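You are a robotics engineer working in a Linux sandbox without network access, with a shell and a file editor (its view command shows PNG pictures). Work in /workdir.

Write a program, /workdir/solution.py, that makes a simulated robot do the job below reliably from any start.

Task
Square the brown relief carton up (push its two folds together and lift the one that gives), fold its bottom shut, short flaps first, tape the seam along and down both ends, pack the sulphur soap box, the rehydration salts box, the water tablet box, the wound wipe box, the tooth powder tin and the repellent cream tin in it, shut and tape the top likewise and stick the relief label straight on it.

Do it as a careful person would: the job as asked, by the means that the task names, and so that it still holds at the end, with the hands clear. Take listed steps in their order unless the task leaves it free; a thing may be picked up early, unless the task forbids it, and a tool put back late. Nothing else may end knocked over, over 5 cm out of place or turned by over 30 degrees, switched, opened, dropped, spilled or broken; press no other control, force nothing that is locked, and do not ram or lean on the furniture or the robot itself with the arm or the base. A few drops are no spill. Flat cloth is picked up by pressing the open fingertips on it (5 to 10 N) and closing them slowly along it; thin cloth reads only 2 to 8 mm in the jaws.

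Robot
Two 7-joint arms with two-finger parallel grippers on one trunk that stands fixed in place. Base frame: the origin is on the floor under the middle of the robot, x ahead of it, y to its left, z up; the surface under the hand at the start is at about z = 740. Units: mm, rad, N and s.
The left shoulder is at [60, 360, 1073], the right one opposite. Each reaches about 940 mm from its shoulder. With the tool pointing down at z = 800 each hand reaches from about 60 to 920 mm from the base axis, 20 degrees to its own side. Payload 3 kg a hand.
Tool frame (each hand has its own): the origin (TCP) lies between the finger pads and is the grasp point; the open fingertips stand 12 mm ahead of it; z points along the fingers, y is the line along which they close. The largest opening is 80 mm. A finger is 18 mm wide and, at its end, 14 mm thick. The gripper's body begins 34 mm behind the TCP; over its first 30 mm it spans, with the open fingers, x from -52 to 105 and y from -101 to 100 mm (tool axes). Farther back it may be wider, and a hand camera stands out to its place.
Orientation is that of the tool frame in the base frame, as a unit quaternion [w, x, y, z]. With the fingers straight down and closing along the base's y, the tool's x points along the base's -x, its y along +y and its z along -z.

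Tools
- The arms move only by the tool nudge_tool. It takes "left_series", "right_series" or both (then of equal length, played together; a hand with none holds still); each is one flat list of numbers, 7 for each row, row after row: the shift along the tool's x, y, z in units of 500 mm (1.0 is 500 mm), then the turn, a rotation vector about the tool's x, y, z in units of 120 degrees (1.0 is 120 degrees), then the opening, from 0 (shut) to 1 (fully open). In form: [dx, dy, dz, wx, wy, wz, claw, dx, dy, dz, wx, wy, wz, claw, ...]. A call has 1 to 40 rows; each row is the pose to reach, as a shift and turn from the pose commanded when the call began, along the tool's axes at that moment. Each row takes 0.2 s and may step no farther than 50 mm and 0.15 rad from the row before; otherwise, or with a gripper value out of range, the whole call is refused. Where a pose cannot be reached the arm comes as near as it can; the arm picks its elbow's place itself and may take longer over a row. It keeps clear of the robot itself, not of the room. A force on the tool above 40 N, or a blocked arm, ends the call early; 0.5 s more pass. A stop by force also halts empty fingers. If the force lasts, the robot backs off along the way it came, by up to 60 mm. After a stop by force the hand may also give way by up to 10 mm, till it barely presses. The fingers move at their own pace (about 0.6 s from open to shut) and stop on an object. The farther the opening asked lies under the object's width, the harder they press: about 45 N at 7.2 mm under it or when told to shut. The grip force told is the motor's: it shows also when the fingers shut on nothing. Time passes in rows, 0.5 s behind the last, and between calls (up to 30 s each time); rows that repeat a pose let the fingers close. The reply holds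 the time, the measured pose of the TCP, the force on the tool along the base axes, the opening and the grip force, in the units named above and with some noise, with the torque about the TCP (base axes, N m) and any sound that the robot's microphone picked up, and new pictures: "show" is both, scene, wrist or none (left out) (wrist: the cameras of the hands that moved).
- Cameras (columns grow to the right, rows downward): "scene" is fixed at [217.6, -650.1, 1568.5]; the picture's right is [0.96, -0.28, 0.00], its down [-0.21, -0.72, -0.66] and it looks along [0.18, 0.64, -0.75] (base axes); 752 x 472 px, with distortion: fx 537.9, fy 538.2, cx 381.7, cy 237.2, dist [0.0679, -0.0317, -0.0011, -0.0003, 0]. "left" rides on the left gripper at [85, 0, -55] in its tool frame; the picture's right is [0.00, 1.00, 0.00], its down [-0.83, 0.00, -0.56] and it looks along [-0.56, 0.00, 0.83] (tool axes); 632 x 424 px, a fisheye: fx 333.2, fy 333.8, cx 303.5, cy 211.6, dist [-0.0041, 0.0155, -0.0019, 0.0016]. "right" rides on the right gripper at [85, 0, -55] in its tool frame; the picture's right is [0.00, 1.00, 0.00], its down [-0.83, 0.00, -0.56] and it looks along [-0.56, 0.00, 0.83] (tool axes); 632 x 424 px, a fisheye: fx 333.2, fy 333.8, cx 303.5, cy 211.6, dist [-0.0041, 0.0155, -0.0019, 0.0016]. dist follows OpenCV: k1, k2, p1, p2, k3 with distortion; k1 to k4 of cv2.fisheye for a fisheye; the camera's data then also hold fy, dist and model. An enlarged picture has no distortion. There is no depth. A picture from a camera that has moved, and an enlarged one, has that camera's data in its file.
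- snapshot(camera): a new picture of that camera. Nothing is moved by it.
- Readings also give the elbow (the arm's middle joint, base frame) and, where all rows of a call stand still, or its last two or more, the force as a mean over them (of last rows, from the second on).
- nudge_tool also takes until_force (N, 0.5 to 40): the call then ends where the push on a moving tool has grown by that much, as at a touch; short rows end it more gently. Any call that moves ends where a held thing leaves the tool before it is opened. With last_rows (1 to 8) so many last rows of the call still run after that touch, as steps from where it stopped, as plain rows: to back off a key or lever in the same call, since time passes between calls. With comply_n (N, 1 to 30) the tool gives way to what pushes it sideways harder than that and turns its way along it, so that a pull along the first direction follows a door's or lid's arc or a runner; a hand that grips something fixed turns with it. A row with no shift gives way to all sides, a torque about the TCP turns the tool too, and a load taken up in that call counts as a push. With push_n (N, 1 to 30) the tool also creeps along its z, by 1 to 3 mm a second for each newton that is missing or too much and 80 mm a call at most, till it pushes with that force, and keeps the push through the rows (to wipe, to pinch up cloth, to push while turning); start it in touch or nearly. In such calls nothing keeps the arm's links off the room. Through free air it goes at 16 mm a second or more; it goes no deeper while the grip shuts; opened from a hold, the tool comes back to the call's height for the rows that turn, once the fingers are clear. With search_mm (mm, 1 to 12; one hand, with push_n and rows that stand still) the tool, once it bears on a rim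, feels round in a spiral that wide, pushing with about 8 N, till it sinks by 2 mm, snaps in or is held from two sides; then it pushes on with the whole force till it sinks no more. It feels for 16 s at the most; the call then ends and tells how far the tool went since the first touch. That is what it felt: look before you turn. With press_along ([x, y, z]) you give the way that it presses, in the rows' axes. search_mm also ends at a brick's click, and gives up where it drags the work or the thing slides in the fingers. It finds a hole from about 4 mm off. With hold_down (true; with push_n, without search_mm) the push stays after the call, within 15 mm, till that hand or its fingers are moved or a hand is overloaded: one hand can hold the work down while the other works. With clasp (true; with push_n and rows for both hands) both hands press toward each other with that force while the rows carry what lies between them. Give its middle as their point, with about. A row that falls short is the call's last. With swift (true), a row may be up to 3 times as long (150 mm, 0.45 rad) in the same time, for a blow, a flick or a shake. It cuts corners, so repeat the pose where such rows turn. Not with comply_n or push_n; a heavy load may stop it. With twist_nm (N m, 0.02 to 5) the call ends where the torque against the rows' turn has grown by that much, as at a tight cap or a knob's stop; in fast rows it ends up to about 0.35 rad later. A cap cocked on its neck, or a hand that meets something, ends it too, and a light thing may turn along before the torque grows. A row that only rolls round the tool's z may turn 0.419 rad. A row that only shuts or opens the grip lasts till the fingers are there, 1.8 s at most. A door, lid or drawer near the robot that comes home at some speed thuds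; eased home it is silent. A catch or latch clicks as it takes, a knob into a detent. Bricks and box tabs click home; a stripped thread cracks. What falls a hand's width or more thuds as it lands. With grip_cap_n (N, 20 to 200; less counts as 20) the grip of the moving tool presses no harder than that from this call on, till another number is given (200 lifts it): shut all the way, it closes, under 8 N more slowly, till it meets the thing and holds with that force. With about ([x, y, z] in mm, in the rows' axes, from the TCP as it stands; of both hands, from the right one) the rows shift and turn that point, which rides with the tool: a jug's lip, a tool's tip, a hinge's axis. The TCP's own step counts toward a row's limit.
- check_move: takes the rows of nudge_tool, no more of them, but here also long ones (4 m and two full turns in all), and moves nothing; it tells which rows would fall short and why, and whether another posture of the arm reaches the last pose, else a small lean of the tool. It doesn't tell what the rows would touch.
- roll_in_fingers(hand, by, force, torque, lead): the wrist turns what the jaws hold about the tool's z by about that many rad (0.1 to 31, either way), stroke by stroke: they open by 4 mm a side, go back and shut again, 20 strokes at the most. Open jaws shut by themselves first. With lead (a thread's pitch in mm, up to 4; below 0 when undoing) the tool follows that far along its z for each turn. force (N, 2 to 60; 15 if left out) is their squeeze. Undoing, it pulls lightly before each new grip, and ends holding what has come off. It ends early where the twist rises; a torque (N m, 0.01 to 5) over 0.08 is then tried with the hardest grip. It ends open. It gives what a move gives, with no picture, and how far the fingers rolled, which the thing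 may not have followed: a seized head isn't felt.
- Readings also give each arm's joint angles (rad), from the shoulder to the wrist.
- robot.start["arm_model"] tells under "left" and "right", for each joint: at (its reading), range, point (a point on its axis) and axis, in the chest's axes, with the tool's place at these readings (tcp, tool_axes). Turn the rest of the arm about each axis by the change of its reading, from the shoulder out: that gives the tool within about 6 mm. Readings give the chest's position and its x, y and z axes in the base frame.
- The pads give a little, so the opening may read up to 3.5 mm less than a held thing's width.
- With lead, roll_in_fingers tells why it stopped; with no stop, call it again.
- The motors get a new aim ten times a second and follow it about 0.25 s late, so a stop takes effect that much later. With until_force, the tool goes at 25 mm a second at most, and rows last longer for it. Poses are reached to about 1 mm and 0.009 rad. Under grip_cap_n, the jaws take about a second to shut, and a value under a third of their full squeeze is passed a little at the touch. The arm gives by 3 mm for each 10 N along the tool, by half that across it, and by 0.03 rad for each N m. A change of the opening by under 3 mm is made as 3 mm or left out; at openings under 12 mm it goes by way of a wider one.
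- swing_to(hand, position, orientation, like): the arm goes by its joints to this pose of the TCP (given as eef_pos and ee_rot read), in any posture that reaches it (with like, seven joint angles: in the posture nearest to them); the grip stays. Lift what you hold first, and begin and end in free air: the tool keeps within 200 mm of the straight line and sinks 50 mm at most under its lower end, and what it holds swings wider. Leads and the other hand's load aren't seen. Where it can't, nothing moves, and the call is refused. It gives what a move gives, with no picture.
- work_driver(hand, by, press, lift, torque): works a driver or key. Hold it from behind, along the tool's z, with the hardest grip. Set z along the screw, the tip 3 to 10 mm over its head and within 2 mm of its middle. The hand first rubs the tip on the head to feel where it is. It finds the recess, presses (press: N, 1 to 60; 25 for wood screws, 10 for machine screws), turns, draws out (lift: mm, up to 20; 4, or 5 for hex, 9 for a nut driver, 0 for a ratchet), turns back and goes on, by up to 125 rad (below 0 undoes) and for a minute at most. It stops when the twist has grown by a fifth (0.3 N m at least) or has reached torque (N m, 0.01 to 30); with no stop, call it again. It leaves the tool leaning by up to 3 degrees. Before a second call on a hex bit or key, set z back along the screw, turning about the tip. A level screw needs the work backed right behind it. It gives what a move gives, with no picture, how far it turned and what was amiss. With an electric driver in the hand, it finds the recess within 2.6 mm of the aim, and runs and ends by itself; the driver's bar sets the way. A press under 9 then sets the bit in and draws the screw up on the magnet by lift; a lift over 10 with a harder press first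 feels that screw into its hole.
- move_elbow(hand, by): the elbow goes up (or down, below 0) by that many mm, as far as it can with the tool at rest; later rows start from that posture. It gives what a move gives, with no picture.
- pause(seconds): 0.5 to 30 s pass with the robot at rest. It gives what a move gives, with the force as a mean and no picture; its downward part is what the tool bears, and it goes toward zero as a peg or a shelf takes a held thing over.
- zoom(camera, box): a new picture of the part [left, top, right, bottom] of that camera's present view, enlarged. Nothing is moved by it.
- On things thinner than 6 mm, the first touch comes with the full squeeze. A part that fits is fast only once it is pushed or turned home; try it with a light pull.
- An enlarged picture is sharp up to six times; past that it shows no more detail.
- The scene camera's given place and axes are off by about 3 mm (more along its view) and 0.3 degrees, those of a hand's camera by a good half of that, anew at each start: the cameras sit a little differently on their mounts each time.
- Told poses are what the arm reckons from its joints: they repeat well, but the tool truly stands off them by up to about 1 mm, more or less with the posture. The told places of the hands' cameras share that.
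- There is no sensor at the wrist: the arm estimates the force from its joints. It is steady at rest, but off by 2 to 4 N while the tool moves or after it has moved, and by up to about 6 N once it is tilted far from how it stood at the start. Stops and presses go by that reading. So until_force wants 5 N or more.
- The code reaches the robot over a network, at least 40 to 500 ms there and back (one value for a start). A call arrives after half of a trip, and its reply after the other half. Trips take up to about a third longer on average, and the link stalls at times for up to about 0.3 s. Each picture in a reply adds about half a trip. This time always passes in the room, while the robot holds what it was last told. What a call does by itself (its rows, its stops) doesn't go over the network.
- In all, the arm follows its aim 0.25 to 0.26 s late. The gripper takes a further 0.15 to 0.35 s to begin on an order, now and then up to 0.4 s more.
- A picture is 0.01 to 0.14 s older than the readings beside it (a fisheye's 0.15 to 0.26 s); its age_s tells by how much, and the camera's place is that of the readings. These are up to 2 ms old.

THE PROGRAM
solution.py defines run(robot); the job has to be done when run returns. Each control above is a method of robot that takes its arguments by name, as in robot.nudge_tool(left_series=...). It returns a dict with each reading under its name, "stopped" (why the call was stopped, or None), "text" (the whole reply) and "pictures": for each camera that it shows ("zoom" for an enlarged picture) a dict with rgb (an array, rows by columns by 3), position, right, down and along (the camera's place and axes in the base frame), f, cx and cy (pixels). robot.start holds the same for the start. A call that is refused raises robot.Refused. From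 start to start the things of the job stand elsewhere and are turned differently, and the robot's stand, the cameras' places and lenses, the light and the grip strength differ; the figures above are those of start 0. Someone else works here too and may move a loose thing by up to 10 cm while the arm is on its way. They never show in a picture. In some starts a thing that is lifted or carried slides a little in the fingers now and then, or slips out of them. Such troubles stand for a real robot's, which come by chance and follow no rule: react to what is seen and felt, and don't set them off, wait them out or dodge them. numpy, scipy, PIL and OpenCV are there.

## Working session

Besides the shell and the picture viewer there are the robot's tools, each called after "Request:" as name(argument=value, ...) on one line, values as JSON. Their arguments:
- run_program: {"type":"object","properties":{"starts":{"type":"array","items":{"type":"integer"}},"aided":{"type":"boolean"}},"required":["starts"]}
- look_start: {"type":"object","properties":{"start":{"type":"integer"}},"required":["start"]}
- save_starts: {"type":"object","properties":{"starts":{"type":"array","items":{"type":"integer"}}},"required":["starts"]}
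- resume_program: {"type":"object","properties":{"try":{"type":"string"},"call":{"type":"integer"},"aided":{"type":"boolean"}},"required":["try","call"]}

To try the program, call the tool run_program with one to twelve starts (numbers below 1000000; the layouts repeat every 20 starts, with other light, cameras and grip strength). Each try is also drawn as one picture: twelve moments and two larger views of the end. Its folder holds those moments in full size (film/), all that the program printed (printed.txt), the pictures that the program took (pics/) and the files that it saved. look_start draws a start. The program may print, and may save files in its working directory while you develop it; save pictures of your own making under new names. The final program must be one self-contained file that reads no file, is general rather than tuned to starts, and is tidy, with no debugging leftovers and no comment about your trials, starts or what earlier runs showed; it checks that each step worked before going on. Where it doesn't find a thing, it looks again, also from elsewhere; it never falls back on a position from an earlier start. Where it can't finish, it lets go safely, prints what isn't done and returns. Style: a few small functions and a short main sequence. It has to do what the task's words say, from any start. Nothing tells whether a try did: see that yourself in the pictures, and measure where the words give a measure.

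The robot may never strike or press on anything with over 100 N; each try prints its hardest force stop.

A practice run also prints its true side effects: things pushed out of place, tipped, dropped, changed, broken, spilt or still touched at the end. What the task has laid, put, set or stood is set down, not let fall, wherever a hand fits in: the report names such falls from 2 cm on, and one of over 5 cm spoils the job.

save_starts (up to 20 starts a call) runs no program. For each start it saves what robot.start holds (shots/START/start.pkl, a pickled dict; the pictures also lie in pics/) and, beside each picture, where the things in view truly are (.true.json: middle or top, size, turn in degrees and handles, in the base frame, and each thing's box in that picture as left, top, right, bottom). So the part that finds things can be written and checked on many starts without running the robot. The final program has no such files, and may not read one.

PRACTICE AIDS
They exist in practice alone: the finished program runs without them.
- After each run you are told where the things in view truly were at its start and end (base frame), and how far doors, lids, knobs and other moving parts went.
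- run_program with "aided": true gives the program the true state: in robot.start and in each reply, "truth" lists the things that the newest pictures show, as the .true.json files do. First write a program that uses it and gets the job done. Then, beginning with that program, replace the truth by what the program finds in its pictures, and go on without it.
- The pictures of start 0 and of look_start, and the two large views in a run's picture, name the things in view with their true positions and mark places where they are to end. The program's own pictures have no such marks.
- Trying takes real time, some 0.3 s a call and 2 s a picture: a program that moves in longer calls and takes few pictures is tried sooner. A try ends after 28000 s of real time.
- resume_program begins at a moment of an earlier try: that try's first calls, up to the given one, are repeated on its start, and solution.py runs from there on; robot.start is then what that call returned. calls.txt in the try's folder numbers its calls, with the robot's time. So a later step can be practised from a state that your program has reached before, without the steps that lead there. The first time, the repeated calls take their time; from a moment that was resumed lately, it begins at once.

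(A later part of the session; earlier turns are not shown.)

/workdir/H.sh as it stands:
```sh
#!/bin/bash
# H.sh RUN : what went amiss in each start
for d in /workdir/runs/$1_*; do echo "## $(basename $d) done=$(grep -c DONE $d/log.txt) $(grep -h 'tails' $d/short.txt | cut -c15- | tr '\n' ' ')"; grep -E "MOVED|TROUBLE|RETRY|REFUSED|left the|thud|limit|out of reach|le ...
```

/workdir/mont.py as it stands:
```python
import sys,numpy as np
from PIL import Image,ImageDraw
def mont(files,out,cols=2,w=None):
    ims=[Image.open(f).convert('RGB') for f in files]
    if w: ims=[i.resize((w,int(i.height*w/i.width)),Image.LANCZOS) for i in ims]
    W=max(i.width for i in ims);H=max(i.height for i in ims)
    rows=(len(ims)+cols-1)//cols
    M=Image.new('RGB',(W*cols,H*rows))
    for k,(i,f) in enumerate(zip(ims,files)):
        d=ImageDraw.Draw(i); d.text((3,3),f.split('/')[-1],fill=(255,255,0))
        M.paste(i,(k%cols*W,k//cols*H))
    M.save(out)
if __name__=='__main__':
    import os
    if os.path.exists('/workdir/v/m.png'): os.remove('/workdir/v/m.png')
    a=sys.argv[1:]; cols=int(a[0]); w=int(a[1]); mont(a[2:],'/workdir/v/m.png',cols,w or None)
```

Request:
run_program(starts=[213,276,322,323,325,326,327,328,331,334,337,339], aided=true)

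```text
start 213: the program ran to its end; ended at 1036 s after 396 calls; force stops 0; side effects: none; picture: runs/158_start213/film.png
truly, at the start (base frame, mm): brown relief carton middle [499.0, -118.0, 742.0], turned -80.0 degrees; sulphur soap box middle [387.0, 60.0, 754.0], turned -27.0 degrees; brown relief carton inside top [460.0, -125.0, 838.0], turned -80.0 degrees; rehydration salts box middle [722.0, 308.0, 756.0], turned 33.0 degrees; water tablet box middle [386.0, 143.0, 752.0], turned -10.0 degrees; wound wipe box middle [536.0, 74.0, 755.0], turned -112.0 degrees; tooth powder tin middle [534.0, 289.0, 757.0], turned 113.0 degrees; repellent cream tin middle [521.0, 176.0, 754.0], turned 162.0 degrees; relief label middle [628.0, 98.0, 815.0], turned -81.0 degrees; brown relief carton back top flap middle [624.0, -289.0, 752.0], turned to 0.0 degrees (shut 90.0, open 0.0); brown relief carton back wall middle [531.0, -305.0, 752.0], turned to 178.0 degrees (shut 90.0, open 0.0); brown relief carton back bottom flap middle [439.0, -321.0, 752.0], turned to 0.0 degrees (shut 90.0, open 0.0); label feeder middle [656.0, 103.0, 777.0], turned -81.0 degrees; carton leaflet middle [842.0, -279.0, 873.0], turned -87.0 degrees; brown relief carton front top flap middle [592.0, -102.0, 742.0], turned to 0.0 degrees (shut 90.0, open 0.0); brown relief carton left top flap middle [585.0, -88.0, 749.0], turned to 0.0 degrees (shut 90.0, open 0.0)
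truly, at the end (base frame, mm): brown relief carton middle [508.0, -153.0, 787.0], turned -24.0 degrees; relief label middle [494.0, -201.0, 835.0], turned -115.0 degrees; brown relief carton back top flap middle [447.0, -285.0, 833.0], turned to 89.9 degrees (shut 90.0, open 0.0); brown relief carton left top flap middle [409.0, -216.0, 829.0], turned to 89.9 degrees (shut 90.0, open 0.0); brown relief carton front top flap middle [489.0, -197.0, 833.0], turned to 90.2 degrees (shut 90.0, open 0.0); brown relief carton right top flap middle [526.0, -266.0, 829.0], turned to 89.9 degrees (shut 90.0, open 0.0)
truly, parts that move: brown relief carton back top flap turns from 90 (shut) to 0 (open) degrees: 0 at the start, -99.4 to 90.3 on the way, 89.9 at the end; brown relief carton back wall turns from 90 (shut) to 0 (open) degrees: 178 at the start, 45 to 178 on the way, 89.2 at the end; brown relief carton back bottom flap turns from 90 (shut) to 0 (open) degrees: 0 at the start, 0 to 90.3 on the way, 90 at the end; brown relief carton front top flap turns from 90 (shut) to 0 (open) degrees: 0 at the start, -99.7 to 90.7 on the way, 90.2 at the end; brown relief carton left top flap turns from 90 (shut) to 0 (open) degrees: 0 at the start, 0 to 102.7 on the way, 89.9 at the end; brown relief carton right bottom flap turns from 90 (shut) to 0 (open) degrees: -0 at the start, -0 to 145.9 on the way, 89.8 at the end; brown relief carton front bottom flap turns from 90 (shut) to 0 (open) degrees: 0 at the start, 0 to 90.3 on the way, 90 at the end; brown relief carton left bottom flap turns from 90 (shut) to 0 (open) degrees: 0 at the start, 0 to 146.5 on the way, 89.8 at the end

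start 276: the program ran to its end; ended at 1163 s after 501 calls; force stops 0; side effects: none; picture: runs/158_start276/film.png
truly, at the start (base frame, mm): brown relief carton middle [644.0, -76.0, 742.0], turned -95.0 degrees; sulphur soap box middle [534.0, 99.0, 754.0], turned -11.0 degrees; brown relief carton inside top [604.0, -72.0, 838.0], turned -95.0 degrees; rehydration salts box middle [445.0, 315.0, 756.0], turned 152.0 degrees; water tablet box middle [413.0, 216.0, 752.0], turned -117.0 degrees; wound wipe box middle [596.0, 334.0, 755.0], turned -139.0 degrees; tooth powder tin middle [714.0, 231.0, 757.0], turned -91.0 degrees; repellent cream tin middle [731.0, 310.0, 754.0], turned -135.0 degrees; relief label middle [666.0, 116.0, 815.0], turned -90.0 degrees; brown relief carton back wall middle [626.0, -265.0, 752.0], turned to 178.0 degrees (shut 90.0, open 0.0); brown relief carton right wall middle [624.0, -280.0, 745.0], turned to 2.0 degrees (shut 90.0, open 0.0); brown relief carton back top flap middle [719.0, -274.0, 752.0], turned to 0.0 degrees (shut 90.0, open 0.0); brown relief carton back bottom flap middle [532.0, -256.0, 752.0], turned to 0.0 degrees (shut 90.0, open 0.0); brown relief carton right top flap middle [714.0, -289.0, 745.0], turned to -0.0 degrees (shut 90.0, open 0.0); brown relief carton right bottom flap middle [535.0, -272.0, 745.0], turned to -0.0 degrees (shut 90.0, open 0.0); brown relief carton left wall middle [645.0, -61.0, 749.0], turned to 2.0 degrees (shut 90.0, open 0.0)
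truly, at the end (base frame, mm): brown relief carton middle [538.0, -125.0, 787.0], turned -23.0 degrees; relief label middle [529.0, -176.0, 835.0], turned -113.0 degrees; brown relief carton left top flap middle [444.0, -190.0, 829.0], turned to 89.9 degrees (shut 90.0, open 0.0); brown relief carton back top flap middle [485.0, -261.0, 833.0], turned to 89.9 degrees (shut 90.0, open 0.0); brown relief carton front top flap middle [519.0, -170.0, 833.0], turned to 90.1 degrees (shut 90.0, open 0.0); brown relief carton right top flap middle [561.0, -241.0, 829.0], turned to 89.9 degrees (shut 90.0, open 0.0)
truly, parts that move: brown relief carton back wall turns from 90 (shut) to 0 (open) degrees: 178 at the start, 45 to 178 on the way, 91.2 at the end; brown relief carton right wall turns from 90 (shut) to 0 (open) degrees: 2 at the start, 2 to 135 on the way, 88.8 at the end; brown relief carton back top flap turns from 90 (shut) to 0 (open) degrees: 0 at the start, -98.2 to 90.2 on the way, 89.9 at the end; brown relief carton back bottom flap turns from 90 (shut) to 0 (open) degrees: 0 at the start, 0 to 90.3 on the way, 90 at the end; brown relief carton right top flap turns from 90 (shut) to 0 (open) degrees: -0 at the start, -0.1 to 95.1 on the way, 89.9 at the end; brown relief carton right bottom flap turns from 90 (shut) to 0 (open) degrees: -0 at the start, -0 to 145.9 on the way, 89.8 at the end; brown relief carton left wall turns from 90 (shut) to 0 (open) degrees: 2 at the start, 2 to 135 on the way, 88.8 at the end; brown relief carton left bottom flap turns from 90 (shut) to 0 (open) degrees: 0 at the start, 0 to 146.3 on the way, 89.8 at the end

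start 322: the program ran to its end; ended at 1124 s after 435 calls; force stops 0; side effects: none; picture: runs/158_start322/film.png
truly, at the start (base frame, mm): brown relief carton middle [474.0, -235.0, 742.0], turned -77.0 degrees; sulphur soap box middle [457.0, 142.0, 754.0], turned 134.0 degrees; brown relief carton inside top [435.0, -243.0, 838.0], turned -77.0 degrees; rehydration salts box middle [481.0, 11.0, 756.0], turned -164.0 degrees; water tablet box middle [581.0, 120.0, 752.0], turned 178.0 degrees; wound wipe box middle [442.0, -72.0, 755.0], turned -174.0 degrees; tooth powder tin middle [666.0, 91.0, 757.0], turned -93.0 degrees; repellent cream tin middle [728.0, 169.0, 754.0], turned -162.0 degrees; relief label middle [655.0, -25.0, 815.0], turned -92.0 degrees; label feeder middle [683.0, -25.0, 777.0], turned -92.0 degrees; brown relief carton back wall middle [516.0, -420.0, 752.0], turned to 178.0 degrees (shut 90.0, open 0.0); brown relief carton back top flap middle [607.0, -399.0, 752.0], turned to 0.0 degrees (shut 90.0, open 0.0); brown relief carton right wall middle [519.0, -435.0, 745.0], turned to 2.0 degrees (shut 90.0, open 0.0); brown relief carton right top flap middle [607.0, -415.0, 745.0], turned to -0.0 degrees (shut 90.0, open 0.0); brown relief carton back bottom flap middle [424.0, -440.0, 752.0], turned to 0.0 degrees (shut 90.0, open 0.0); brown relief carton right bottom flap middle [431.0, -454.0, 745.0], turned to -0.0 degrees (shut 90.0, open 0.0)
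truly, at the end (base frame, mm): brown relief carton middle [525.0, -169.0, 787.0], turned -24.0 degrees; relief label middle [508.0, -216.0, 835.0], turned -114.0 degrees; brown relief carton back top flap middle [469.0, -303.0, 833.0], turned to 89.9 degrees (shut 90.0, open 0.0); brown relief carton left top flap middle [429.0, -231.0, 829.0], turned to 89.9 degrees (shut 90.0, open 0.0); brown relief carton front top flap middle [506.0, -213.0, 833.0], turned to 90.1 degrees (shut 90.0, open 0.0); brown relief carton right top flap middle [545.0, -284.0, 829.0], turned to 89.9 degrees (shut 90.0, open 0.0)
truly, parts that move: brown relief carton back wall turns from 90 (shut) to 0 (open) degrees: 178 at the start, 45.6 to 178 on the way, 90.9 at the end; brown relief carton back top flap turns from 90 (shut) to 0 (open) degrees: 0 at the start, -98.2 to 90.3 on the way, 89.9 at the end; brown relief carton right wall turns from 90 (shut) to 0 (open) degrees: 2 at the start, 2 to 134.4 on the way, 89.1 at the end; brown relief carton right top flap turns from 90 (shut) to 0 (open) degrees: -0 at the start, -0 to 99.3 on the way, 89.9 at the end; brown relief carton back bottom flap turns from 90 (shut) to 0 (open) degrees: 0 at the start, 0 to 90.2 on the way, 90 at the end; brown relief carton right bottom flap turns from 90 (shut) to 0 (open) degrees: -0 at the start, -0 to 146.4 on the way, 89.8 at the end; brown relief carton front bottom flap turns from 90 (shut) to 0 (open) degrees: 0 at the start, 0 to 90.3 on the way, 90 at the end; brown relief carton left top flap turns from 90 (shut) to 0 (open) degrees: 0 at the start, 0 to 101.8 on the way, 89.9 at the end

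start 323: the program ran to its end; ended at 1457 s after 557 calls; force stops 0; side effects: none; picture: runs/158_start323/film.png
truly, at the start (base frame, mm): brown relief carton middle [403.0, -85.0, 742.0], turned -90.0 degrees; sulphur soap box middle [290.0, 134.0, 754.0], turned 53.0 degrees; brown relief carton inside top [363.0, -85.0, 838.0], turned -90.0 degrees; rehydration salts box middle [424.0, 316.0, 756.0], turned 82.0 degrees; water tablet box middle [286.0, 251.0, 752.0], turned -121.0 degrees; wound wipe box middle [397.0, 193.0, 755.0], turned 33.0 degrees; tooth powder tin middle [543.0, 265.0, 757.0], turned -21.0 degrees; repellent cream tin middle [629.0, 251.0, 754.0], turned -128.0 degrees; relief label middle [516.0, 116.0, 815.0], turned -90.0 degrees; carton leaflet middle [757.0, -180.0, 873.0], turned -90.0 degrees; brown relief carton left top flap middle [493.0, -70.0, 749.0], turned to 0.0 degrees (shut 90.0, open 0.0); brown relief carton front top flap middle [497.0, -85.0, 742.0], turned to 0.0 degrees (shut 90.0, open 0.0); brown relief carton back top flap middle [497.0, -275.0, 752.0], turned to 0.0 degrees (shut 90.0, open 0.0); label feeder middle [544.0, 116.0, 777.0], turned -90.0 degrees; brown relief carton left wall middle [403.0, -70.0, 749.0], turned to 2.0 degrees (shut 90.0, open 0.0); brown relief carton right top flap middle [493.0, -290.0, 745.0], turned to -0.0 degrees (shut 90.0, open 0.0)
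truly, at the end (base frame, mm): brown relief carton middle [513.0, -155.0, 787.0], turned -23.0 degrees; relief label middle [503.0, -206.0, 835.0], turned -113.0 degrees; brown relief carton back top flap middle [453.0, -288.0, 833.0], turned to 89.9 degrees (shut 90.0, open 0.0); brown relief carton left top flap middle [415.0, -219.0, 829.0], turned to 89.9 degrees (shut 90.0, open 0.0); brown relief carton front top flap middle [494.0, -199.0, 833.0], turned to 90.2 degrees (shut 90.0, open 0.0); brown relief carton right top flap middle [532.0, -268.0, 829.0], turned to 89.9 degrees (shut 90.0, open 0.0)
truly, parts that move: brown relief carton left top flap turns from 90 (shut) to 0 (open) degrees: 0 at the start, 0 to 101.1 on the way, 89.9 at the end; brown relief carton front top flap turns from 90 (shut) to 0 (open) degrees: 0 at the start, -100.4 to 90.7 on the way, 90.2 at the end; brown relief carton back top flap turns from 90 (shut) to 0 (open) degrees: 0 at the start, -98.2 to 90.3 on the way, 89.9 at the end; brown relief carton left wall turns from 90 (shut) to 0 (open) degrees: 2 at the start, 2 to 135 on the way, 90.6 at the end; brown relief carton right top flap turns from 90 (shut) to 0 (open) degrees: -0 at the start, -0 to 100.3 on the way, 89.9 at the end; brown relief carton back wall turns from 90 (shut) to 0 (open) degrees: 178 at the start, 45 to 178 on the way, 89.4 at the end; brown relief carton right wall turns from 90 (shut) to 0 (open) degrees: 2 at the start, 2 to 135 on the way, 90.6 at the end; brown relief carton back bottom flap turns from 90 (shut) to 0 (open) degrees: 0 at the start, 0 to 90.3 on the way, 90 at the end
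Trying again: something slipped out of the right hand
Trying again: the tape does not lie as it should

start 325: the program ran to its end; ended at 1336 s after 516 calls; force stops 0; side effects: none; picture: runs/158_start325/film.png
truly, at the start (base frame, mm): brown relief carton middle [608.0, -55.0, 742.0], turned -125.0 degrees; sulphur soap box middle [443.0, 136.0, 754.0], turned -124.0 degrees; brown relief carton inside top [575.0, -33.0, 838.0], turned -125.0 degrees; rehydration salts box middle [575.0, 217.0, 756.0], turned 3.0 degrees; water tablet box middle [455.0, 316.0, 752.0], turned -93.0 degrees; wound wipe box middle [586.0, 325.0, 755.0], turned 127.0 degrees; tooth powder tin middle [568.0, 133.0, 757.0], turned -81.0 degrees; repellent cream tin middle [714.0, 349.0, 754.0], turned 38.0 degrees; relief label middle [682.0, 170.0, 815.0], turned -87.0 degrees; brown relief carton back wall middle [500.0, -211.0, 752.0], turned to 178.0 degrees (shut 90.0, open 0.0); brown relief carton back top flap middle [577.0, -265.0, 752.0], turned to 0.0 degrees (shut 90.0, open 0.0); brown relief carton right wall middle [491.0, -224.0, 745.0], turned to 2.0 degrees (shut 90.0, open 0.0); brown relief carton right top flap middle [565.0, -275.0, 745.0], turned to -0.0 degrees (shut 90.0, open 0.0); brown relief carton back bottom flap middle [422.0, -158.0, 752.0], turned to 0.0 degrees (shut 90.0, open 0.0); brown relief carton left wall middle [616.0, -43.0, 749.0], turned to 2.0 degrees (shut 90.0, open 0.0); brown relief carton right bottom flap middle [417.0, -173.0, 745.0], turned to -0.0 degrees (shut 90.0, open 0.0)
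truly, at the end (base frame, mm): brown relief carton middle [546.0, -91.0, 787.0], turned -24.0 degrees; relief label middle [527.0, -139.0, 835.0], turned -114.0 degrees; brown relief carton back top flap middle [489.0, -225.0, 833.0], turned to 89.9 degrees (shut 90.0, open 0.0); brown relief carton left top flap middle [450.0, -154.0, 829.0], turned to 89.9 degrees (shut 90.0, open 0.0); brown relief carton front top flap middle [526.0, -135.0, 833.0], turned to 90.2 degrees (shut 90.0, open 0.0); brown relief carton right top flap middle [565.0, -207.0, 829.0], turned to 89.9 degrees (shut 90.0, open 0.0)
truly, parts that move: brown relief carton back wall turns from 90 (shut) to 0 (open) degrees: 178 at the start, 45 to 178 on the way, 90.7 at the end; brown relief carton back top flap turns from 90 (shut) to 0 (open) degrees: 0 at the start, -98.8 to 90.2 on the way, 89.9 at the end; brown relief carton right wall turns from 90 (shut) to 0 (open) degrees: 2 at the start, 2 to 135 on the way, 89.3 at the end; brown relief carton right top flap turns from 90 (shut) to 0 (open) degrees: -0 at the start, -0 to 99.1 on the way, 89.9 at the end; brown relief carton back bottom flap turns from 90 (shut) to 0 (open) degrees: 0 at the start, 0 to 90.3 on the way, 90 at the end; brown relief carton left wall turns from 90 (shut) to 0 (open) degrees: 2 at the start, 2 to 135 on the way, 89.3 at the end; brown relief carton right bottom flap turns from 90 (shut) to 0 (open) degrees: -0 at the start, -0 to 146.5 on the way, 89.8 at the end; brown relief carton left bottom flap turns from 90 (shut) to 0 (open) degrees: 0 at the start, 0 to 147 on the way, 89.8 at the end
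Trying again: the tape does not lie as it should

start 326: the program ran to its end; ended at 1224 s after 546 calls; force stops 0; side effects: none; picture: runs/158_start326/film.png
truly, at the start (base frame, mm): brown relief carton middle [471.0, -220.0, 742.0], turned -70.0 degrees; sulphur soap box middle [389.0, 59.0, 754.0], turned 168.0 degrees; brown relief carton inside top [434.0, -234.0, 838.0], turned -70.0 degrees; rehydration salts box middle [509.0, 73.0, 756.0], turned 154.0 degrees; water tablet box middle [388.0, 179.0, 752.0], turned -61.0 degrees; wound wipe box middle [517.0, -34.0, 755.0], turned 74.0 degrees; tooth powder tin middle [718.0, 177.0, 757.0], turned 107.0 degrees; repellent cream tin middle [639.0, 122.0, 754.0], turned -61.0 degrees; relief label middle [639.0, 7.0, 815.0], turned -103.0 degrees; label feeder middle [666.0, 1.0, 777.0], turned -103.0 degrees; brown relief carton left bottom flap middle [381.0, -237.0, 749.0], turned to 0.0 degrees (shut 90.0, open 0.0); brown relief carton left wall middle [466.0, -206.0, 749.0], turned to 2.0 degrees (shut 90.0, open 0.0); brown relief carton front bottom flap middle [383.0, -252.0, 742.0], turned to 0.0 degrees (shut 90.0, open 0.0); brown relief carton back bottom flap middle [447.0, -431.0, 752.0], turned to 0.0 degrees (shut 90.0, open 0.0); brown relief carton back wall middle [535.0, -399.0, 752.0], turned to 178.0 degrees (shut 90.0, open 0.0); brown relief carton left top flap middle [551.0, -176.0, 749.0], turned to 0.0 degrees (shut 90.0, open 0.0)
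truly, at the end (base frame, mm): brown relief carton middle [490.0, -186.0, 787.0], turned -22.0 degrees; relief label middle [477.0, -238.0, 835.0], turned -113.0 degrees; brown relief carton back top flap middle [434.0, -320.0, 833.0], turned to 90.0 degrees (shut 90.0, open 0.0); brown relief carton left top flap middle [394.0, -251.0, 829.0], turned to 89.9 degrees (shut 90.0, open 0.0); brown relief carton front top flap middle [471.0, -230.0, 833.0], turned to 90.1 degrees (shut 90.0, open 0.0); brown relief carton right top flap middle [512.0, -299.0, 829.0], turned to 89.9 degrees (shut 90.0, open 0.0)
truly, parts that move: brown relief carton left bottom flap turns from 90 (shut) to 0 (open) degrees: 0 at the start, 0 to 146.6 on the way, 89.8 at the end; brown relief carton left wall turns from 90 (shut) to 0 (open) degrees: 2 at the start, 2 to 135 on the way, 90 at the end; brown relief carton front bottom flap turns from 90 (shut) to 0 (open) degrees: 0 at the start, 0 to 90.3 on the way, 90 at the end; brown relief carton back bottom flap turns from 90 (shut) to 0 (open) degrees: 0 at the start, 0 to 90.3 on the way, 90 at the end; brown relief carton back wall turns from 90 (shut) to 0 (open) degrees: 178 at the start, 45 to 178 on the way, 90 at the end; brown relief carton left top flap turns from 90 (shut) to 0 (open) degrees: 0 at the start, 0 to 103.5 on the way, 89.9 at the end; brown relief carton back top flap turns from 90 (shut) to 0 (open) degrees: 0 at the start, -99.9 to 90.2 on the way, 90 at the end; brown relief carton right bottom flap turns from 90 (shut) to 0 (open) degrees: -0 at the start, -0 to 146 on the way, 89.8 at the end
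Trying again: the tape does not lie as it should

start 327: the program ran to its end; ended at 1194 s after 475 calls; force stops 0; side effects: none; picture: runs/158_start327/film.png
truly, at the start (base frame, mm): brown relief carton middle [403.0, -85.0, 742.0], turned -90.0 degrees; sulphur soap box middle [428.0, 329.0, 754.0], turned 153.0 degrees; brown relief carton inside top [363.0, -85.0, 838.0], turned -90.0 degrees; rehydration salts box middle [383.0, 220.0, 756.0], turned -88.0 degrees; water tablet box middle [270.0, 140.0, 752.0], turned -107.0 degrees; wound wipe box middle [401.0, 85.0, 755.0], turned -57.0 degrees; tooth powder tin middle [337.0, 305.0, 757.0], turned 45.0 degrees; repellent cream tin middle [646.0, 223.0, 754.0], turned 97.0 degrees; relief label middle [516.0, 116.0, 815.0], turned -90.0 degrees; carton leaflet middle [757.0, -180.0, 873.0], turned -90.0 degrees; brown relief carton left top flap middle [493.0, -70.0, 749.0], turned to 0.0 degrees (shut 90.0, open 0.0); brown relief carton front top flap middle [497.0, -85.0, 742.0], turned to 0.0 degrees (shut 90.0, open 0.0); brown relief carton back top flap middle [497.0, -275.0, 752.0], turned to 0.0 degrees (shut 90.0, open 0.0); brown relief carton left wall middle [403.0, -70.0, 749.0], turned to 2.0 degrees (shut 90.0, open 0.0); brown relief carton right top flap middle [493.0, -290.0, 745.0], turned to -0.0 degrees (shut 90.0, open 0.0); label feeder middle [544.0, 116.0, 777.0], turned -90.0 degrees
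truly, at the end (base frame, mm): brown relief carton middle [529.0, -157.0, 787.0], turned -23.0 degrees; relief label middle [511.0, -205.0, 835.0], turned -113.0 degrees; brown relief carton left top flap middle [431.0, -222.0, 829.0], turned to 89.9 degrees (shut 90.0, open 0.0); brown relief carton back top flap middle [470.0, -290.0, 833.0], turned to 90.0 degrees (shut 90.0, open 0.0); brown relief carton front top flap middle [510.0, -201.0, 833.0], turned to 90.2 degrees (shut 90.0, open 0.0); brown relief carton right top flap middle [549.0, -270.0, 829.0], turned to 89.9 degrees (shut 90.0, open 0.0)
truly, parts that move: brown relief carton left top flap turns from 90 (shut) to 0 (open) degrees: 0 at the start, 0 to 103.5 on the way, 89.9 at the end; brown relief carton front top flap turns from 90 (shut) to 0 (open) degrees: 0 at the start, -100.2 to 90.7 on the way, 90.2 at the end; brown relief carton back top flap turns from 90 (shut) to 0 (open) degrees: 0 at the start, -99.4 to 90.3 on the way, 90 at the end; brown relief carton left wall turns from 90 (shut) to 0 (open) degrees: 2 at the start, 2 to 134.4 on the way, 90.9 at the end; brown relief carton right top flap turns from 90 (shut) to 0 (open) degrees: -0 at the start, -0 to 102.5 on the way, 89.9 at the end; brown relief carton back wall turns from 90 (shut) to 0 (open) degrees: 178 at the start, 45.6 to 178 on the way, 89.1 at the end; brown relief carton right wall turns from 90 (shut) to 0 (open) degrees: 2 at the start, 2 to 134.4 on the way, 90.9 at the end; brown relief carton back bottom flap turns from 90 (shut) to 0 (open) degrees: 0 at the start, 0 to 90.3 on the way, 90 at the end
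Trying again: the tape does not lie as it should

start 328: the program ran to its end; ended at 1084 s after 467 calls; force stops 0; side effects: none; picture: runs/158_start328/film.png
truly, at the start (base frame, mm): brown relief carton middle [403.0, -235.0, 742.0], turned -90.0 degrees; sulphur soap box middle [279.0, -74.0, 754.0], turned 87.0 degrees; brown relief carton inside top [363.0, -235.0, 838.0], turned -90.0 degrees; rehydration salts box middle [400.0, 62.0, 756.0], turned -102.0 degrees; water tablet box middle [271.0, 114.0, 752.0], turned 140.0 degrees; wound wipe box middle [604.0, 161.0, 755.0], turned -171.0 degrees; tooth powder tin middle [418.0, 173.0, 757.0], turned -168.0 degrees; repellent cream tin middle [504.0, 170.0, 754.0], turned 111.0 degrees; relief label middle [516.0, -34.0, 815.0], turned -90.0 degrees; brown relief carton back top flap middle [497.0, -425.0, 752.0], turned to 0.0 degrees (shut 90.0, open 0.0); label feeder middle [544.0, -34.0, 777.0], turned -90.0 degrees; brown relief carton right top flap middle [493.0, -440.0, 745.0], turned to -0.0 degrees (shut 90.0, open 0.0); brown relief carton back wall middle [403.0, -425.0, 752.0], turned to 178.0 degrees (shut 90.0, open 0.0); brown relief carton left top flap middle [493.0, -220.0, 749.0], turned to 0.0 degrees (shut 90.0, open 0.0); brown relief carton front top flap middle [497.0, -235.0, 742.0], turned to 0.0 degrees (shut 90.0, open 0.0); brown relief carton right wall middle [403.0, -440.0, 745.0], turned to 2.0 degrees (shut 90.0, open 0.0)
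truly, at the end (base frame, mm): brown relief carton middle [491.0, -204.0, 787.0], turned -23.0 degrees; relief label middle [474.0, -252.0, 835.0], turned -114.0 degrees; brown relief carton back top flap middle [433.0, -338.0, 833.0], turned to 89.9 degrees (shut 90.0, open 0.0); brown relief carton left top flap middle [393.0, -269.0, 829.0], turned to 89.9 degrees (shut 90.0, open 0.0); brown relief carton front top flap middle [472.0, -248.0, 833.0], turned to 90.2 degrees (shut 90.0, open 0.0); brown relief carton right top flap middle [511.0, -317.0, 829.0], turned to 89.9 degrees (shut 90.0, open 0.0)
truly, parts that move: brown relief carton back top flap turns from 90 (shut) to 0 (open) degrees: 0 at the start, -98.6 to 90.2 on the way, 89.9 at the end; brown relief carton right top flap turns from 90 (shut) to 0 (open) degrees: -0 at the start, -0 to 102.1 on the way, 89.9 at the end; brown relief carton back wall turns from 90 (shut) to 0 (open) degrees: 178 at the start, 45.5 to 178 on the way, 89.6 at the end; brown relief carton left top flap turns from 90 (shut) to 0 (open) degrees: 0 at the start, 0 to 103.1 on the way, 89.9 at the end; brown relief carton front top flap turns from 90 (shut) to 0 (open) degrees: 0 at the start, -99.6 to 90.8 on the way, 90.2 at the end; brown relief carton right wall turns from 90 (shut) to 0 (open) degrees: 2 at the start, 2 to 134.5 on the way, 90.4 at the end; brown relief carton back bottom flap turns from 90 (shut) to 0 (open) degrees: 0 at the start, 0 to 90.3 on the way, 90 at the end; brown relief carton right bottom flap turns from 90 (shut) to 0 (open) degrees: -0 at the start, -0 to 145.8 on the way, 89.8 at the end

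start 331: the program ran to its end; ended at 1072 s after 447 calls; force stops 0; side effects: none; picture: runs/158_start331/film.png
truly, at the start (base frame, mm): brown relief carton middle [376.0, -173.0, 742.0], turned -92.0 degrees; sulphur soap box middle [291.0, 48.0, 754.0], turned -173.0 degrees; brown relief carton inside top [336.0, -172.0, 838.0], turned -92.0 degrees; rehydration salts box middle [373.0, 207.0, 756.0], turned 99.0 degrees; water tablet box middle [249.0, 248.0, 752.0], turned 87.0 degrees; wound wipe box middle [373.0, 17.0, 755.0], turned 89.0 degrees; tooth powder tin middle [618.0, 247.0, 757.0], turned 124.0 degrees; repellent cream tin middle [496.0, 250.0, 754.0], turned 163.0 degrees; relief label middle [516.0, 66.0, 815.0], turned -90.0 degrees; label feeder middle [544.0, 66.0, 777.0], turned -90.0 degrees; carton leaflet middle [757.0, -230.0, 873.0], turned -90.0 degrees; brown relief carton left top flap middle [466.0, -160.0, 749.0], turned to 0.0 degrees (shut 90.0, open 0.0); brown relief carton front top flap middle [470.0, -176.0, 742.0], turned to 0.0 degrees (shut 90.0, open 0.0); brown relief carton left wall middle [376.0, -158.0, 749.0], turned to 2.0 degrees (shut 90.0, open 0.0); brown relief carton back top flap middle [465.0, -365.0, 752.0], turned to 0.0 degrees (shut 90.0, open 0.0); brown relief carton right top flap middle [460.0, -380.0, 745.0], turned to -0.0 degrees (shut 90.0, open 0.0)
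truly, at the end (base frame, mm): brown relief carton middle [498.0, -169.0, 787.0], turned -24.0 degrees; relief label middle [479.0, -219.0, 835.0], turned -115.0 degrees; brown relief carton back top flap middle [435.0, -300.0, 833.0], turned to 90.0 degrees (shut 90.0, open 0.0); brown relief carton left top flap middle [398.0, -232.0, 829.0], turned to 89.9 degrees (shut 90.0, open 0.0); brown relief carton front top flap middle [479.0, -213.0, 833.0], turned to 90.1 degrees (shut 90.0, open 0.0); brown relief carton right top flap middle [515.0, -282.0, 829.0], turned to 89.9 degrees (shut 90.0, open 0.0)
truly, parts that move: brown relief carton left top flap turns from 90 (shut) to 0 (open) degrees: 0 at the start, 0 to 102.3 on the way, 89.9 at the end; brown relief carton front top flap turns from 90 (shut) to 0 (open) degrees: 0 at the start, -99.3 to 90.6 on the way, 90.1 at the end; brown relief carton left wall turns from 90 (shut) to 0 (open) degrees: 2 at the start, 2 to 135 on the way, 91.2 at the end; brown relief carton back top flap turns from 90 (shut) to 0 (open) degrees: 0 at the start, -98 to 90.2 on the way, 90 at the end; brown relief carton right top flap turns from 90 (shut) to 0 (open) degrees: -0 at the start, -0 to 102 on the way, 89.9 at the end; brown relief carton back wall turns from 90 (shut) to 0 (open) degrees: 178 at the start, 45 to 178 on the way, 88.8 at the end; brown relief carton right wall turns from 90 (shut) to 0 (open) degrees: 2 at the start, 2 to 135 on the way, 91.2 at the end; brown relief carton back bottom flap turns from 90 (shut) to 0 (open) degrees: 0 at the start, 0 to 90.3 on the way, 90 at the end

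start 334: the program ran to its end; ended at 975 s after 397 calls; force stops 0; side effects: none; picture: runs/158_start334/film.png
truly, at the start (base frame, mm): brown relief carton middle [543.0, -70.0, 742.0], turned -82.0 degrees; sulphur soap box middle [427.0, 424.0, 754.0], turned 177.0 degrees; brown relief carton inside top [504.0, -76.0, 838.0], turned -82.0 degrees; rehydration salts box middle [500.0, 317.0, 756.0], turned -134.0 degrees; water tablet box middle [416.0, 283.0, 752.0], turned -93.0 degrees; wound wipe box middle [517.0, 198.0, 755.0], turned -154.0 degrees; tooth powder tin middle [652.0, 413.0, 757.0], turned -103.0 degrees; repellent cream tin middle [611.0, 332.0, 754.0], turned 160.0 degrees; relief label middle [633.0, 172.0, 815.0], turned -75.0 degrees; brown relief carton left bottom flap middle [452.0, -68.0, 749.0], turned to 0.0 degrees (shut 90.0, open 0.0); brown relief carton left wall middle [541.0, -55.0, 749.0], turned to 2.0 degrees (shut 90.0, open 0.0); brown relief carton front bottom flap middle [451.0, -83.0, 742.0], turned to 0.0 degrees (shut 90.0, open 0.0); brown relief carton left top flap middle [630.0, -42.0, 749.0], turned to 0.0 degrees (shut 90.0, open 0.0); brown relief carton front top flap middle [636.0, -56.0, 742.0], turned to 0.0 degrees (shut 90.0, open 0.0); brown relief carton back bottom flap middle [478.0, -271.0, 752.0], turned to 0.0 degrees (shut 90.0, open 0.0); brown relief carton back wall middle [571.0, -258.0, 752.0], turned to 178.0 degrees (shut 90.0, open 0.0)
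truly, at the end (base frame, mm): brown relief carton middle [557.0, -80.0, 787.0], turned -23.0 degrees; relief label middle [544.0, -127.0, 835.0], turned -113.0 degrees; brown relief carton back top flap middle [494.0, -211.0, 833.0], turned to 89.9 degrees (shut 90.0, open 0.0); brown relief carton left top flap middle [457.0, -144.0, 829.0], turned to 89.9 degrees (shut 90.0, open 0.0); brown relief carton front top flap middle [538.0, -124.0, 833.0], turned to 90.2 degrees (shut 90.0, open 0.0); brown relief carton right top flap middle [575.0, -192.0, 829.0], turned to 89.9 degrees (shut 90.0, open 0.0)
truly, parts that move: brown relief carton left bottom flap turns from 90 (shut) to 0 (open) degrees: 0 at the start, 0 to 146.9 on the way, 89.8 at the end; brown relief carton left wall turns from 90 (shut) to 0 (open) degrees: 2 at the start, 2 to 135 on the way, 91.6 at the end; brown relief carton front bottom flap turns from 90 (shut) to 0 (open) degrees: 0 at the start, -0.2 to 90.3 on the way, 90 at the end; brown relief carton left top flap turns from 90 (shut) to 0 (open) degrees: 0 at the start, 0 to 100.8 on the way, 89.9 at the end; brown relief carton front top flap turns from 90 (shut) to 0 (open) degrees: 0 at the start, -99.2 to 90.5 on the way, 90.2 at the end; brown relief carton back bottom flap turns from 90 (shut) to 0 (open) degrees: 0 at the start, 0 to 90.3 on the way, 90 at the end; brown relief carton back wall turns from 90 (shut) to 0 (open) degrees: 178 at the start, 45 to 178 on the way, 88.4 at the end; brown relief carton back top flap turns from 90 (shut) to 0 (open) degrees: 0 at the start, -99 to 90.3 on the way, 89.9 at the end

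start 337: the program ran to its end; ended at 1136 s after 480 calls; force stops 0; side effects: none; picture: runs/158_start337/film.png
truly, at the start (base frame, mm): brown relief carton middle [387.0, -175.0, 742.0], turned -90.0 degrees; sulphur soap box middle [297.0, 211.0, 754.0], turned -5.0 degrees; brown relief carton inside top [347.0, -175.0, 838.0], turned -90.0 degrees; rehydration salts box middle [501.0, 220.0, 756.0], turned -17.0 degrees; water tablet box middle [307.0, 50.0, 752.0], turned -115.0 degrees; wound wipe box middle [411.0, 142.0, 755.0], turned 71.0 degrees; tooth powder tin middle [292.0, 140.0, 757.0], turned -169.0 degrees; repellent cream tin middle [548.0, 134.0, 754.0], turned -90.0 degrees; relief label middle [516.0, 16.0, 815.0], turned -90.0 degrees; brown relief carton left top flap middle [477.0, -160.0, 749.0], turned to 0.0 degrees (shut 90.0, open 0.0); brown relief carton front top flap middle [480.0, -175.0, 742.0], turned to 0.0 degrees (shut 90.0, open 0.0); brown relief carton left wall middle [387.0, -160.0, 749.0], turned to 2.0 degrees (shut 90.0, open 0.0); label feeder middle [544.0, 16.0, 777.0], turned -90.0 degrees; brown relief carton back top flap middle [480.0, -365.0, 752.0], turned to 0.0 degrees (shut 90.0, open 0.0); brown relief carton left bottom flap middle [297.0, -160.0, 749.0], turned to 0.0 degrees (shut 90.0, open 0.0); brown relief carton front bottom flap middle [293.0, -175.0, 742.0], turned to 0.0 degrees (shut 90.0, open 0.0)
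truly, at the end (base frame, mm): brown relief carton middle [481.0, -174.0, 787.0], turned -22.0 degrees; relief label middle [464.0, -221.0, 835.0], turned -113.0 degrees; brown relief carton back top flap middle [426.0, -309.0, 833.0], turned to 89.9 degrees (shut 90.0, open 0.0); brown relief carton left top flap middle [385.0, -240.0, 829.0], turned to 89.9 degrees (shut 90.0, open 0.0); brown relief carton front top flap middle [463.0, -219.0, 833.0], turned to 90.2 degrees (shut 90.0, open 0.0); brown relief carton right top flap middle [503.0, -288.0, 829.0], turned to 89.9 degrees (shut 90.0, open 0.0)
truly, parts that move: brown relief carton left top flap turns from 90 (shut) to 0 (open) degrees: 0 at the start, 0 to 101.5 on the way, 89.9 at the end; brown relief carton front top flap turns from 90 (shut) to 0 (open) degrees: 0 at the start, -99.8 to 90.9 on the way, 90.2 at the end; brown relief carton left wall turns from 90 (shut) to 0 (open) degrees: 2 at the start, 2 to 135 on the way, 90.1 at the end; brown relief carton back top flap turns from 90 (shut) to 0 (open) degrees: 0 at the start, -99.3 to 90.3 on the way, 89.9 at the end; brown relief carton left bottom flap turns from 90 (shut) to 0 (open) degrees: 0 at the start, 0 to 147.1 on the way, 89.8 at the end; brown relief carton front bottom flap turns from 90 (shut) to 0 (open) degrees: 0 at the start, 0 to 90.3 on the way, 90 at the end; brown relief carton back wall turns from 90 (shut) to 0 (open) degrees: 178 at the start, 45 to 178 on the way, 89.9 at the end; brown relief carton right wall turns from 90 (shut) to 0 (open) degrees: 2 at the start, 2 to 135 on the way, 90.1 at the end
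Trying again: the tape does not lie as it should

start 339: the program ran to its end; ended at 1053 s after 459 calls; force stops 0; side effects: none; picture: runs/158_start339/film.png
truly, at the start (base frame, mm): brown relief carton middle [601.0, -200.0, 742.0], turned -100.0 degrees; sulphur soap box middle [514.0, -3.0, 754.0], turned -74.0 degrees; brown relief carton inside top [562.0, -193.0, 838.0], turned -100.0 degrees; rehydration salts box middle [614.0, -23.0, 756.0], turned -97.0 degrees; water tablet box middle [674.0, 210.0, 752.0], turned 104.0 degrees; wound wipe box middle [609.0, 98.0, 755.0], turned -24.0 degrees; tooth powder tin middle [481.0, 86.0, 757.0], turned -2.0 degrees; repellent cream tin middle [803.0, 138.0, 754.0], turned 15.0 degrees; relief label middle [744.0, 12.0, 815.0], turned -100.0 degrees; brown relief carton back wall middle [566.0, -387.0, 752.0], turned to 178.0 degrees (shut 90.0, open 0.0); brown relief carton right wall middle [564.0, -402.0, 745.0], turned to 2.0 degrees (shut 90.0, open 0.0); label feeder middle [772.0, 7.0, 777.0], turned -100.0 degrees; brown relief carton back top flap middle [659.0, -404.0, 752.0], turned to 0.0 degrees (shut 90.0, open 0.0); brown relief carton back bottom flap middle [474.0, -370.0, 752.0], turned to 0.0 degrees (shut 90.0, open 0.0); brown relief carton right top flap middle [652.0, -418.0, 745.0], turned to -0.0 degrees (shut 90.0, open 0.0); brown relief carton right bottom flap middle [475.0, -385.0, 745.0], turned to -0.0 degrees (shut 90.0, open 0.0)
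truly, at the end (base frame, mm): brown relief carton middle [580.0, -123.0, 787.0], turned -25.0 degrees; relief label middle [567.0, -175.0, 835.0], turned -115.0 degrees; brown relief carton back top flap middle [519.0, -255.0, 833.0], turned to 90.0 degrees (shut 90.0, open 0.0); brown relief carton left top flap middle [482.0, -184.0, 829.0], turned to 89.9 degrees (shut 90.0, open 0.0); brown relief carton front top flap middle [559.0, -167.0, 833.0], turned to 90.2 degrees (shut 90.0, open 0.0); brown relief carton right top flap middle [597.0, -238.0, 829.0], turned to 89.9 degrees (shut 90.0, open 0.0)
truly, parts that move: brown relief carton back wall turns from 90 (shut) to 0 (open) degrees: 178 at the start, 45 to 178 on the way, 90.5 at the end; brown relief carton right wall turns from 90 (shut) to 0 (open) degrees: 2 at the start, 2 to 135 on the way, 89.5 at the end; brown relief carton back top flap turns from 90 (shut) to 0 (open) degrees: 0 at the start, -98.6 to 90.3 on the way, 90 at the end; brown relief carton back bottom flap turns from 90 (shut) to 0 (open) degrees: 0 at the start, 0 to 90.3 on the way, 90 at the end; brown relief carton right top flap turns from 90 (shut) to 0 (open) degrees: -0 at the start, -0 to 102.4 on the way, 89.9 at the end; brown relief carton right bottom flap turns from 90 (shut) to 0 (open) degrees: -0 at the start, -0 to 146.5 on the way, 89.8 at the end; brown relief carton left bottom flap turns from 90 (shut) to 0 (open) degrees: 0 at the start, 0 to 146.5 on the way, 89.8 at the end; brown relief carton front bottom flap turns from 90 (shut) to 0 (open) degrees: 0 at the start, -0.5 to 90.3 on the way, 90 at the end
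```

```bash
cd /workdir; ./H.sh 158; grep -h "handle" runs/158_*/short.txt | awk '{printf "%s ",$2}'
```

```text
## 158_start213 done=1  [62, 63, 1.1, 0.3]  [44, 90, 1.9, -1.1] 
## 158_start276 done=1  [64, 62, 0.3, -0.4]  [34, 90, 1.1, -1.9] 
214[560]S l[570,-40,1021] F[1,-2,3] (left hand): the held thing left the tool
   214 TEXT ['heard: thud', 'stopped (left hand): the held thing left the tool']
296[691]S l[534,-11,1022] F[1,0,2] (left hand): the held thing left the tool
   296 TEXT ['heard: thud', 'stopped (left hand): the held thing left the tool']
## 158_start322 done=1  [65, 42, -0.4, 0.3]  [42, 90, 0.3, -0.4] 
   276 TEXT ['left hand : row 1 (row 1: the arm is stretched; short by 11.0 mm and 0.0 rad)']
## 158_start323 done=1  [24, 35, -37.9, 36.4]  [60, 62, 1.9, -0.4]  [26, 90, 2.6, 0.3] 
114[349] r[374,-594,1001] F[-1,0,-1] w0.0 in row 5 (right hand): the held thing left the tool
153[443] r[503,-564,873] F[-1,-3,0] w0.0 in row 9 (right hand): the held thing left the tool
RETRY 153 something slipped out of the right hand ['recover_gun:1101', 'tend_gun:1086', 'turn_gun:1062', 'touched:217']
RETRY 207 the tape does not lie as it should ['tape_shut:1284']
## 158_start325 done=1  [47, 48, -37.9, 36.4]  [61, 62, -0.4, 1.1]  [20, 54, 0.3, 0.3] 
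154[422] r[526,-540,1001] F[0,0,0] w0.0 in row 5 (right hand): the held thing left the tool
   154 TEXT ['heard: thud']
RETRY 173 the tape does not lie as it should ['tape_shut:1284']
## 158_start326 done=1  [74, 70, -13.9, 36.4]  [64, 62, -1.1, 1.9]  [74, 54, 1.1, -1.1] 
112[304] r[476,-647,815] F[2,0,1] w0.0 in row 6 (right hand): the held thing left the tool
RETRY 131 the tape does not lie as it should ['tape_shut:1284']
195[465] r[473,-624,814] F[0,-2,-2] w0.0 in row 18 (right hand): the held thing left the tool
305[703]S l[418,14,1026] F[0,0,-1] (left hand): the held thing left the tool
   305 TEXT ['heard: thud', 'stopped (left hand): the held thing left the tool']
   419 TEXT ['left hand : row 2 (row 2: the arm is stretched; short by 8.0 mm and 0.0 rad)']
## 158_start327 done=1  [42, 60, 0.3, 1.1]  [90, 90, 1.9, 0.3]  [90, 90, 1.9, 1.9] 
RETRY 361 the tape does not lie as it should ['tape_shut:1284']
## 158_start328 done=1  [63, 64, 2.6, 1.9]  [70, 62, 1.1, 0.3] 
146[378] r[396,-633,912] F[0,0,0] w0.0 in row 13 (right hand): the held thing left the tool
## 158_start331 done=1  [64, 64, 1.1, -0.4]  [40, 90, 1.9, 0.3] 
REFUSED 231 swing_to right it found no way there; nothing moved
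   231 TEXT ['right hand : row 2 (row 2: the arm would meet the other arm; short by 5.0 mm and 0.035 rad)']
REFUSED 232 swing_to right it found no way there; nothing moved
   232 TEXT ['right hand : row 1 (row 1: the arm would meet the other arm; short by 14.0 mm and 0.122 rad)']
## 158_start334 done=1  [60, 64, 2.6, -0.4]  [90, 90, 2.6, -0.4] 
## 158_start337 done=1  [64, 64, 0.3, 1.1]  [78, 74, -37.9, 36.4]  [66, 19, 1.1, 0.3] 
327[831] r[383,-655,815] F[0,1,0] w0.0 in row 4 (right hand): the held thing left the tool
RETRY 346 the tape does not lie as it should ['tape_shut:1284']
   409 TEXT ['heard: thud']
## 158_start339 done=1  [68, 44, 0.3, -1.1]  [76, 32, 1.1, -1.1] 
   332 TEXT ['left hand : row 1 (row 1: the arm is stretched; short by 37.0 mm and 0.0 rad)']
   336 TEXT ['left hand : row 1 (row 1: the arm is stretched; short by 11.0 mm and 0.0 rad)']
0.4 0.4 0.41 0.4 0.4 0.41 0.38 0.4 0.41 0.39 0.4 0.41 0.47 0.46 0.47 0.43 0.46 0.46 0.43 0.43 0.45 0.45 0.46 0.45 0.46 0.46 0.41 0.43 0.41 0.43 0.44 0.42 0.44 0.45 0.39 0.41 0.41 0.42 0.42 0.42 0.43 0.4 0.42 0.42 0.4 0.42 0.42 0.41 0.42 0.42 0.4 0.41 0.42 0.41 0.41 0.42 0.44 0.45 0.45 0.43 0.44 0.45 0.45 0.45 0.46 0.46 0.46 0.47 0.39 0.4 0.42 0.4 0.4 0.4 0.41 0.42 0.43 0.45 0.43 0.44 0.45 
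```

```bash
cd /workdir; ls runs | tail -3; grep -A3 -B12 "RETRY 361" runs/158_start327/short.txt | cut -c1-170; echo; grep -B22 -A10 "409 TEXT" runs/158_start337/log.txt | sed -E 's/ q\[[^]]*\]//g' | cut -c1-150; grep -h "^  tape" runs/158_*/short.txt | tr '\n' ' '; python3 mont.py 1 1280 runs/158_start327/tape_*.jpg runs/158_start337/tape_*.jpg
```

```text
158_start334
158_start337
158_start339
  handle 0.42
> stroke @334
   336 TEXT ['heard: rip, snap, rip, snap, rip']
   338 TEXT ['heard: rip, rip']
   340 TEXT ['heard: rip, rip']
   344 TEXT ['heard: rip']
  z 1.9 13.1 19.5
   347 TEXT ['heard: rip, rip, snap, rip']
   351 TEXT ['heard: snap']
  fit@361 carton (461,-234,36.0) [2, 91, 86, 96, 91] 0.97 | C[406,-153,787] y35 t90 I[463,-232,748] ftf 90 ktf 90 ltf 90 lw 91 rtf 90 rw 91
  tails,centre [90, 90, 1.9, 0.3]
  tape [0.6 1.  1. ]
RETRY 361 the tape does not lie as it should ['tape_shut:1284']
  fit@374 carton (460,-235,36.2) [2, 93, 90, 91, 99] 0.98 | C[406,-153,787] y35 t90 I[463,-232,748] ftf 90 ktf 90 ltf 90
  fit@386 carton (461,-234,35.7) [1, 89, 92, 96, 97] 0.79 | C[406,-153,787] y36 t90 I[463,-232,748] ftf 90 ktf 90 kw 89 lbf 90 ltf 90 lw 91 rtf 90
> take_gun @386

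   399 TEXT ['heard: rip']
     rep [-0.3 -0.3  5.9] 21.8 30.0
  z -1.9 8.7 30.0
400[977] r[236,-408,965] F[-2,-3,-6] w21.8 
401[980] r[219,-421,939] F[-7,-6,-6] w22.1 
   401 TEXT ['heard: rip']
     rep [-9.3 -0.8 -6.3] 22.1 30.0
402[983] r[218,-422,904] F[-9,-6,-7] w24.8 
   402 TEXT ['heard: rip, snap, rip']
     rep [-11.    0.3  -6.7] 24.8 30.2
403[984] r[231,-412,920] F[-10,-7,-8] w25.5 
     rep [-11.9  -0.1  -7.8] 25.5 29.8
404[985] r[242,-404,933] F[-9,-6,-6] w26.0 
     rep [-11.2   0.4  -5.7] 26.0 30.3
405[986] r[252,-396,944] F[-8,-7,-7] w26.4 
     rep [-10.5  -0.6  -6.6] 26.4 30.1
406[988] r[259,-390,951] F[-10,-8,-4] w26.7 
   406 TEXT ['heard: snap']
     rep [-12.7   0.   -4.5] 26.7 30.4
407[991] r[286,-370,1049] F[-2,-2,-6] w22.4 
408[993] l[360,-59,965] F[1,-3,-1] 
409[995] r[482,-550,1014] F[-2,-2,7] w26.3 
   409 TEXT ['heard: thud']
410[1000] r[379,-614,814] F[2,2,0] w21.8 
411[1002] r[386,-620,814] F[0,2,0] w21.8 
412[1004] r[386,-620,776] F[1,0,2] w21.8 in row 9 (right hand): the force on the tool changed by as much as was asked; the commanded pose now lies on 
413[1006] r[386,-620,776] F[1,0,2] 
414[1007] r[385,-619,920] F[2,1,0] 
415[1011] l[544,-41,1074] F[0,-1,0] r[320,-481,1075] F[-1,0,1] 
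416[1012] l[543,-42,1075] F[0,-1,0] r[320,-481,1075] F[-2,0,1] 
  fit@416 carton (440,-263,37.0) [0, 91, 93, 93, 91] 0.97 | C[380,-185,787] y37 t90 I[439,-263,748] ftf 90 ktf 90 ltf 90 lw 90 rtf 90 rw 90
  tails,centre [66, 19, 1.1, 0.3]
  tape [1. 1. 1.]
  tape [1. 1. 1.]   tape [1. 1. 1.]   tape [1. 1. 1.]   tape [1. 1. 1.]   tape [1. 1. 1.]   tape [1. 1. 1.]   tape [0.   0.07 0.  ]   tape [1. 1. 1.]   tape [1. 1. 1.]   tape [0. 0. 0.]   tape [1. 1. 1.]   tape [1. 1. 1.]   tape [0. 0. 0.]   tape [1. 1. 1.]   tape [1. 1. 1.]   tape [1. 1. 1.]   tape [0.6 1.  1. ]   tape [1. 1. 1.]   tape [1. 1. 1.]   tape [1. 1. 1.]   tape [1. 1. 1.]   tape [1. 1. 1.]   tape [1. 1. 1.]   tape [1. 1. 1.]   tape [1. 1. 1.]   tape [0.   0.02 0.  ]   tape [1. 1. 1.]   tape [1. 1. 1.]   tape [1. 1. 1.] 
```

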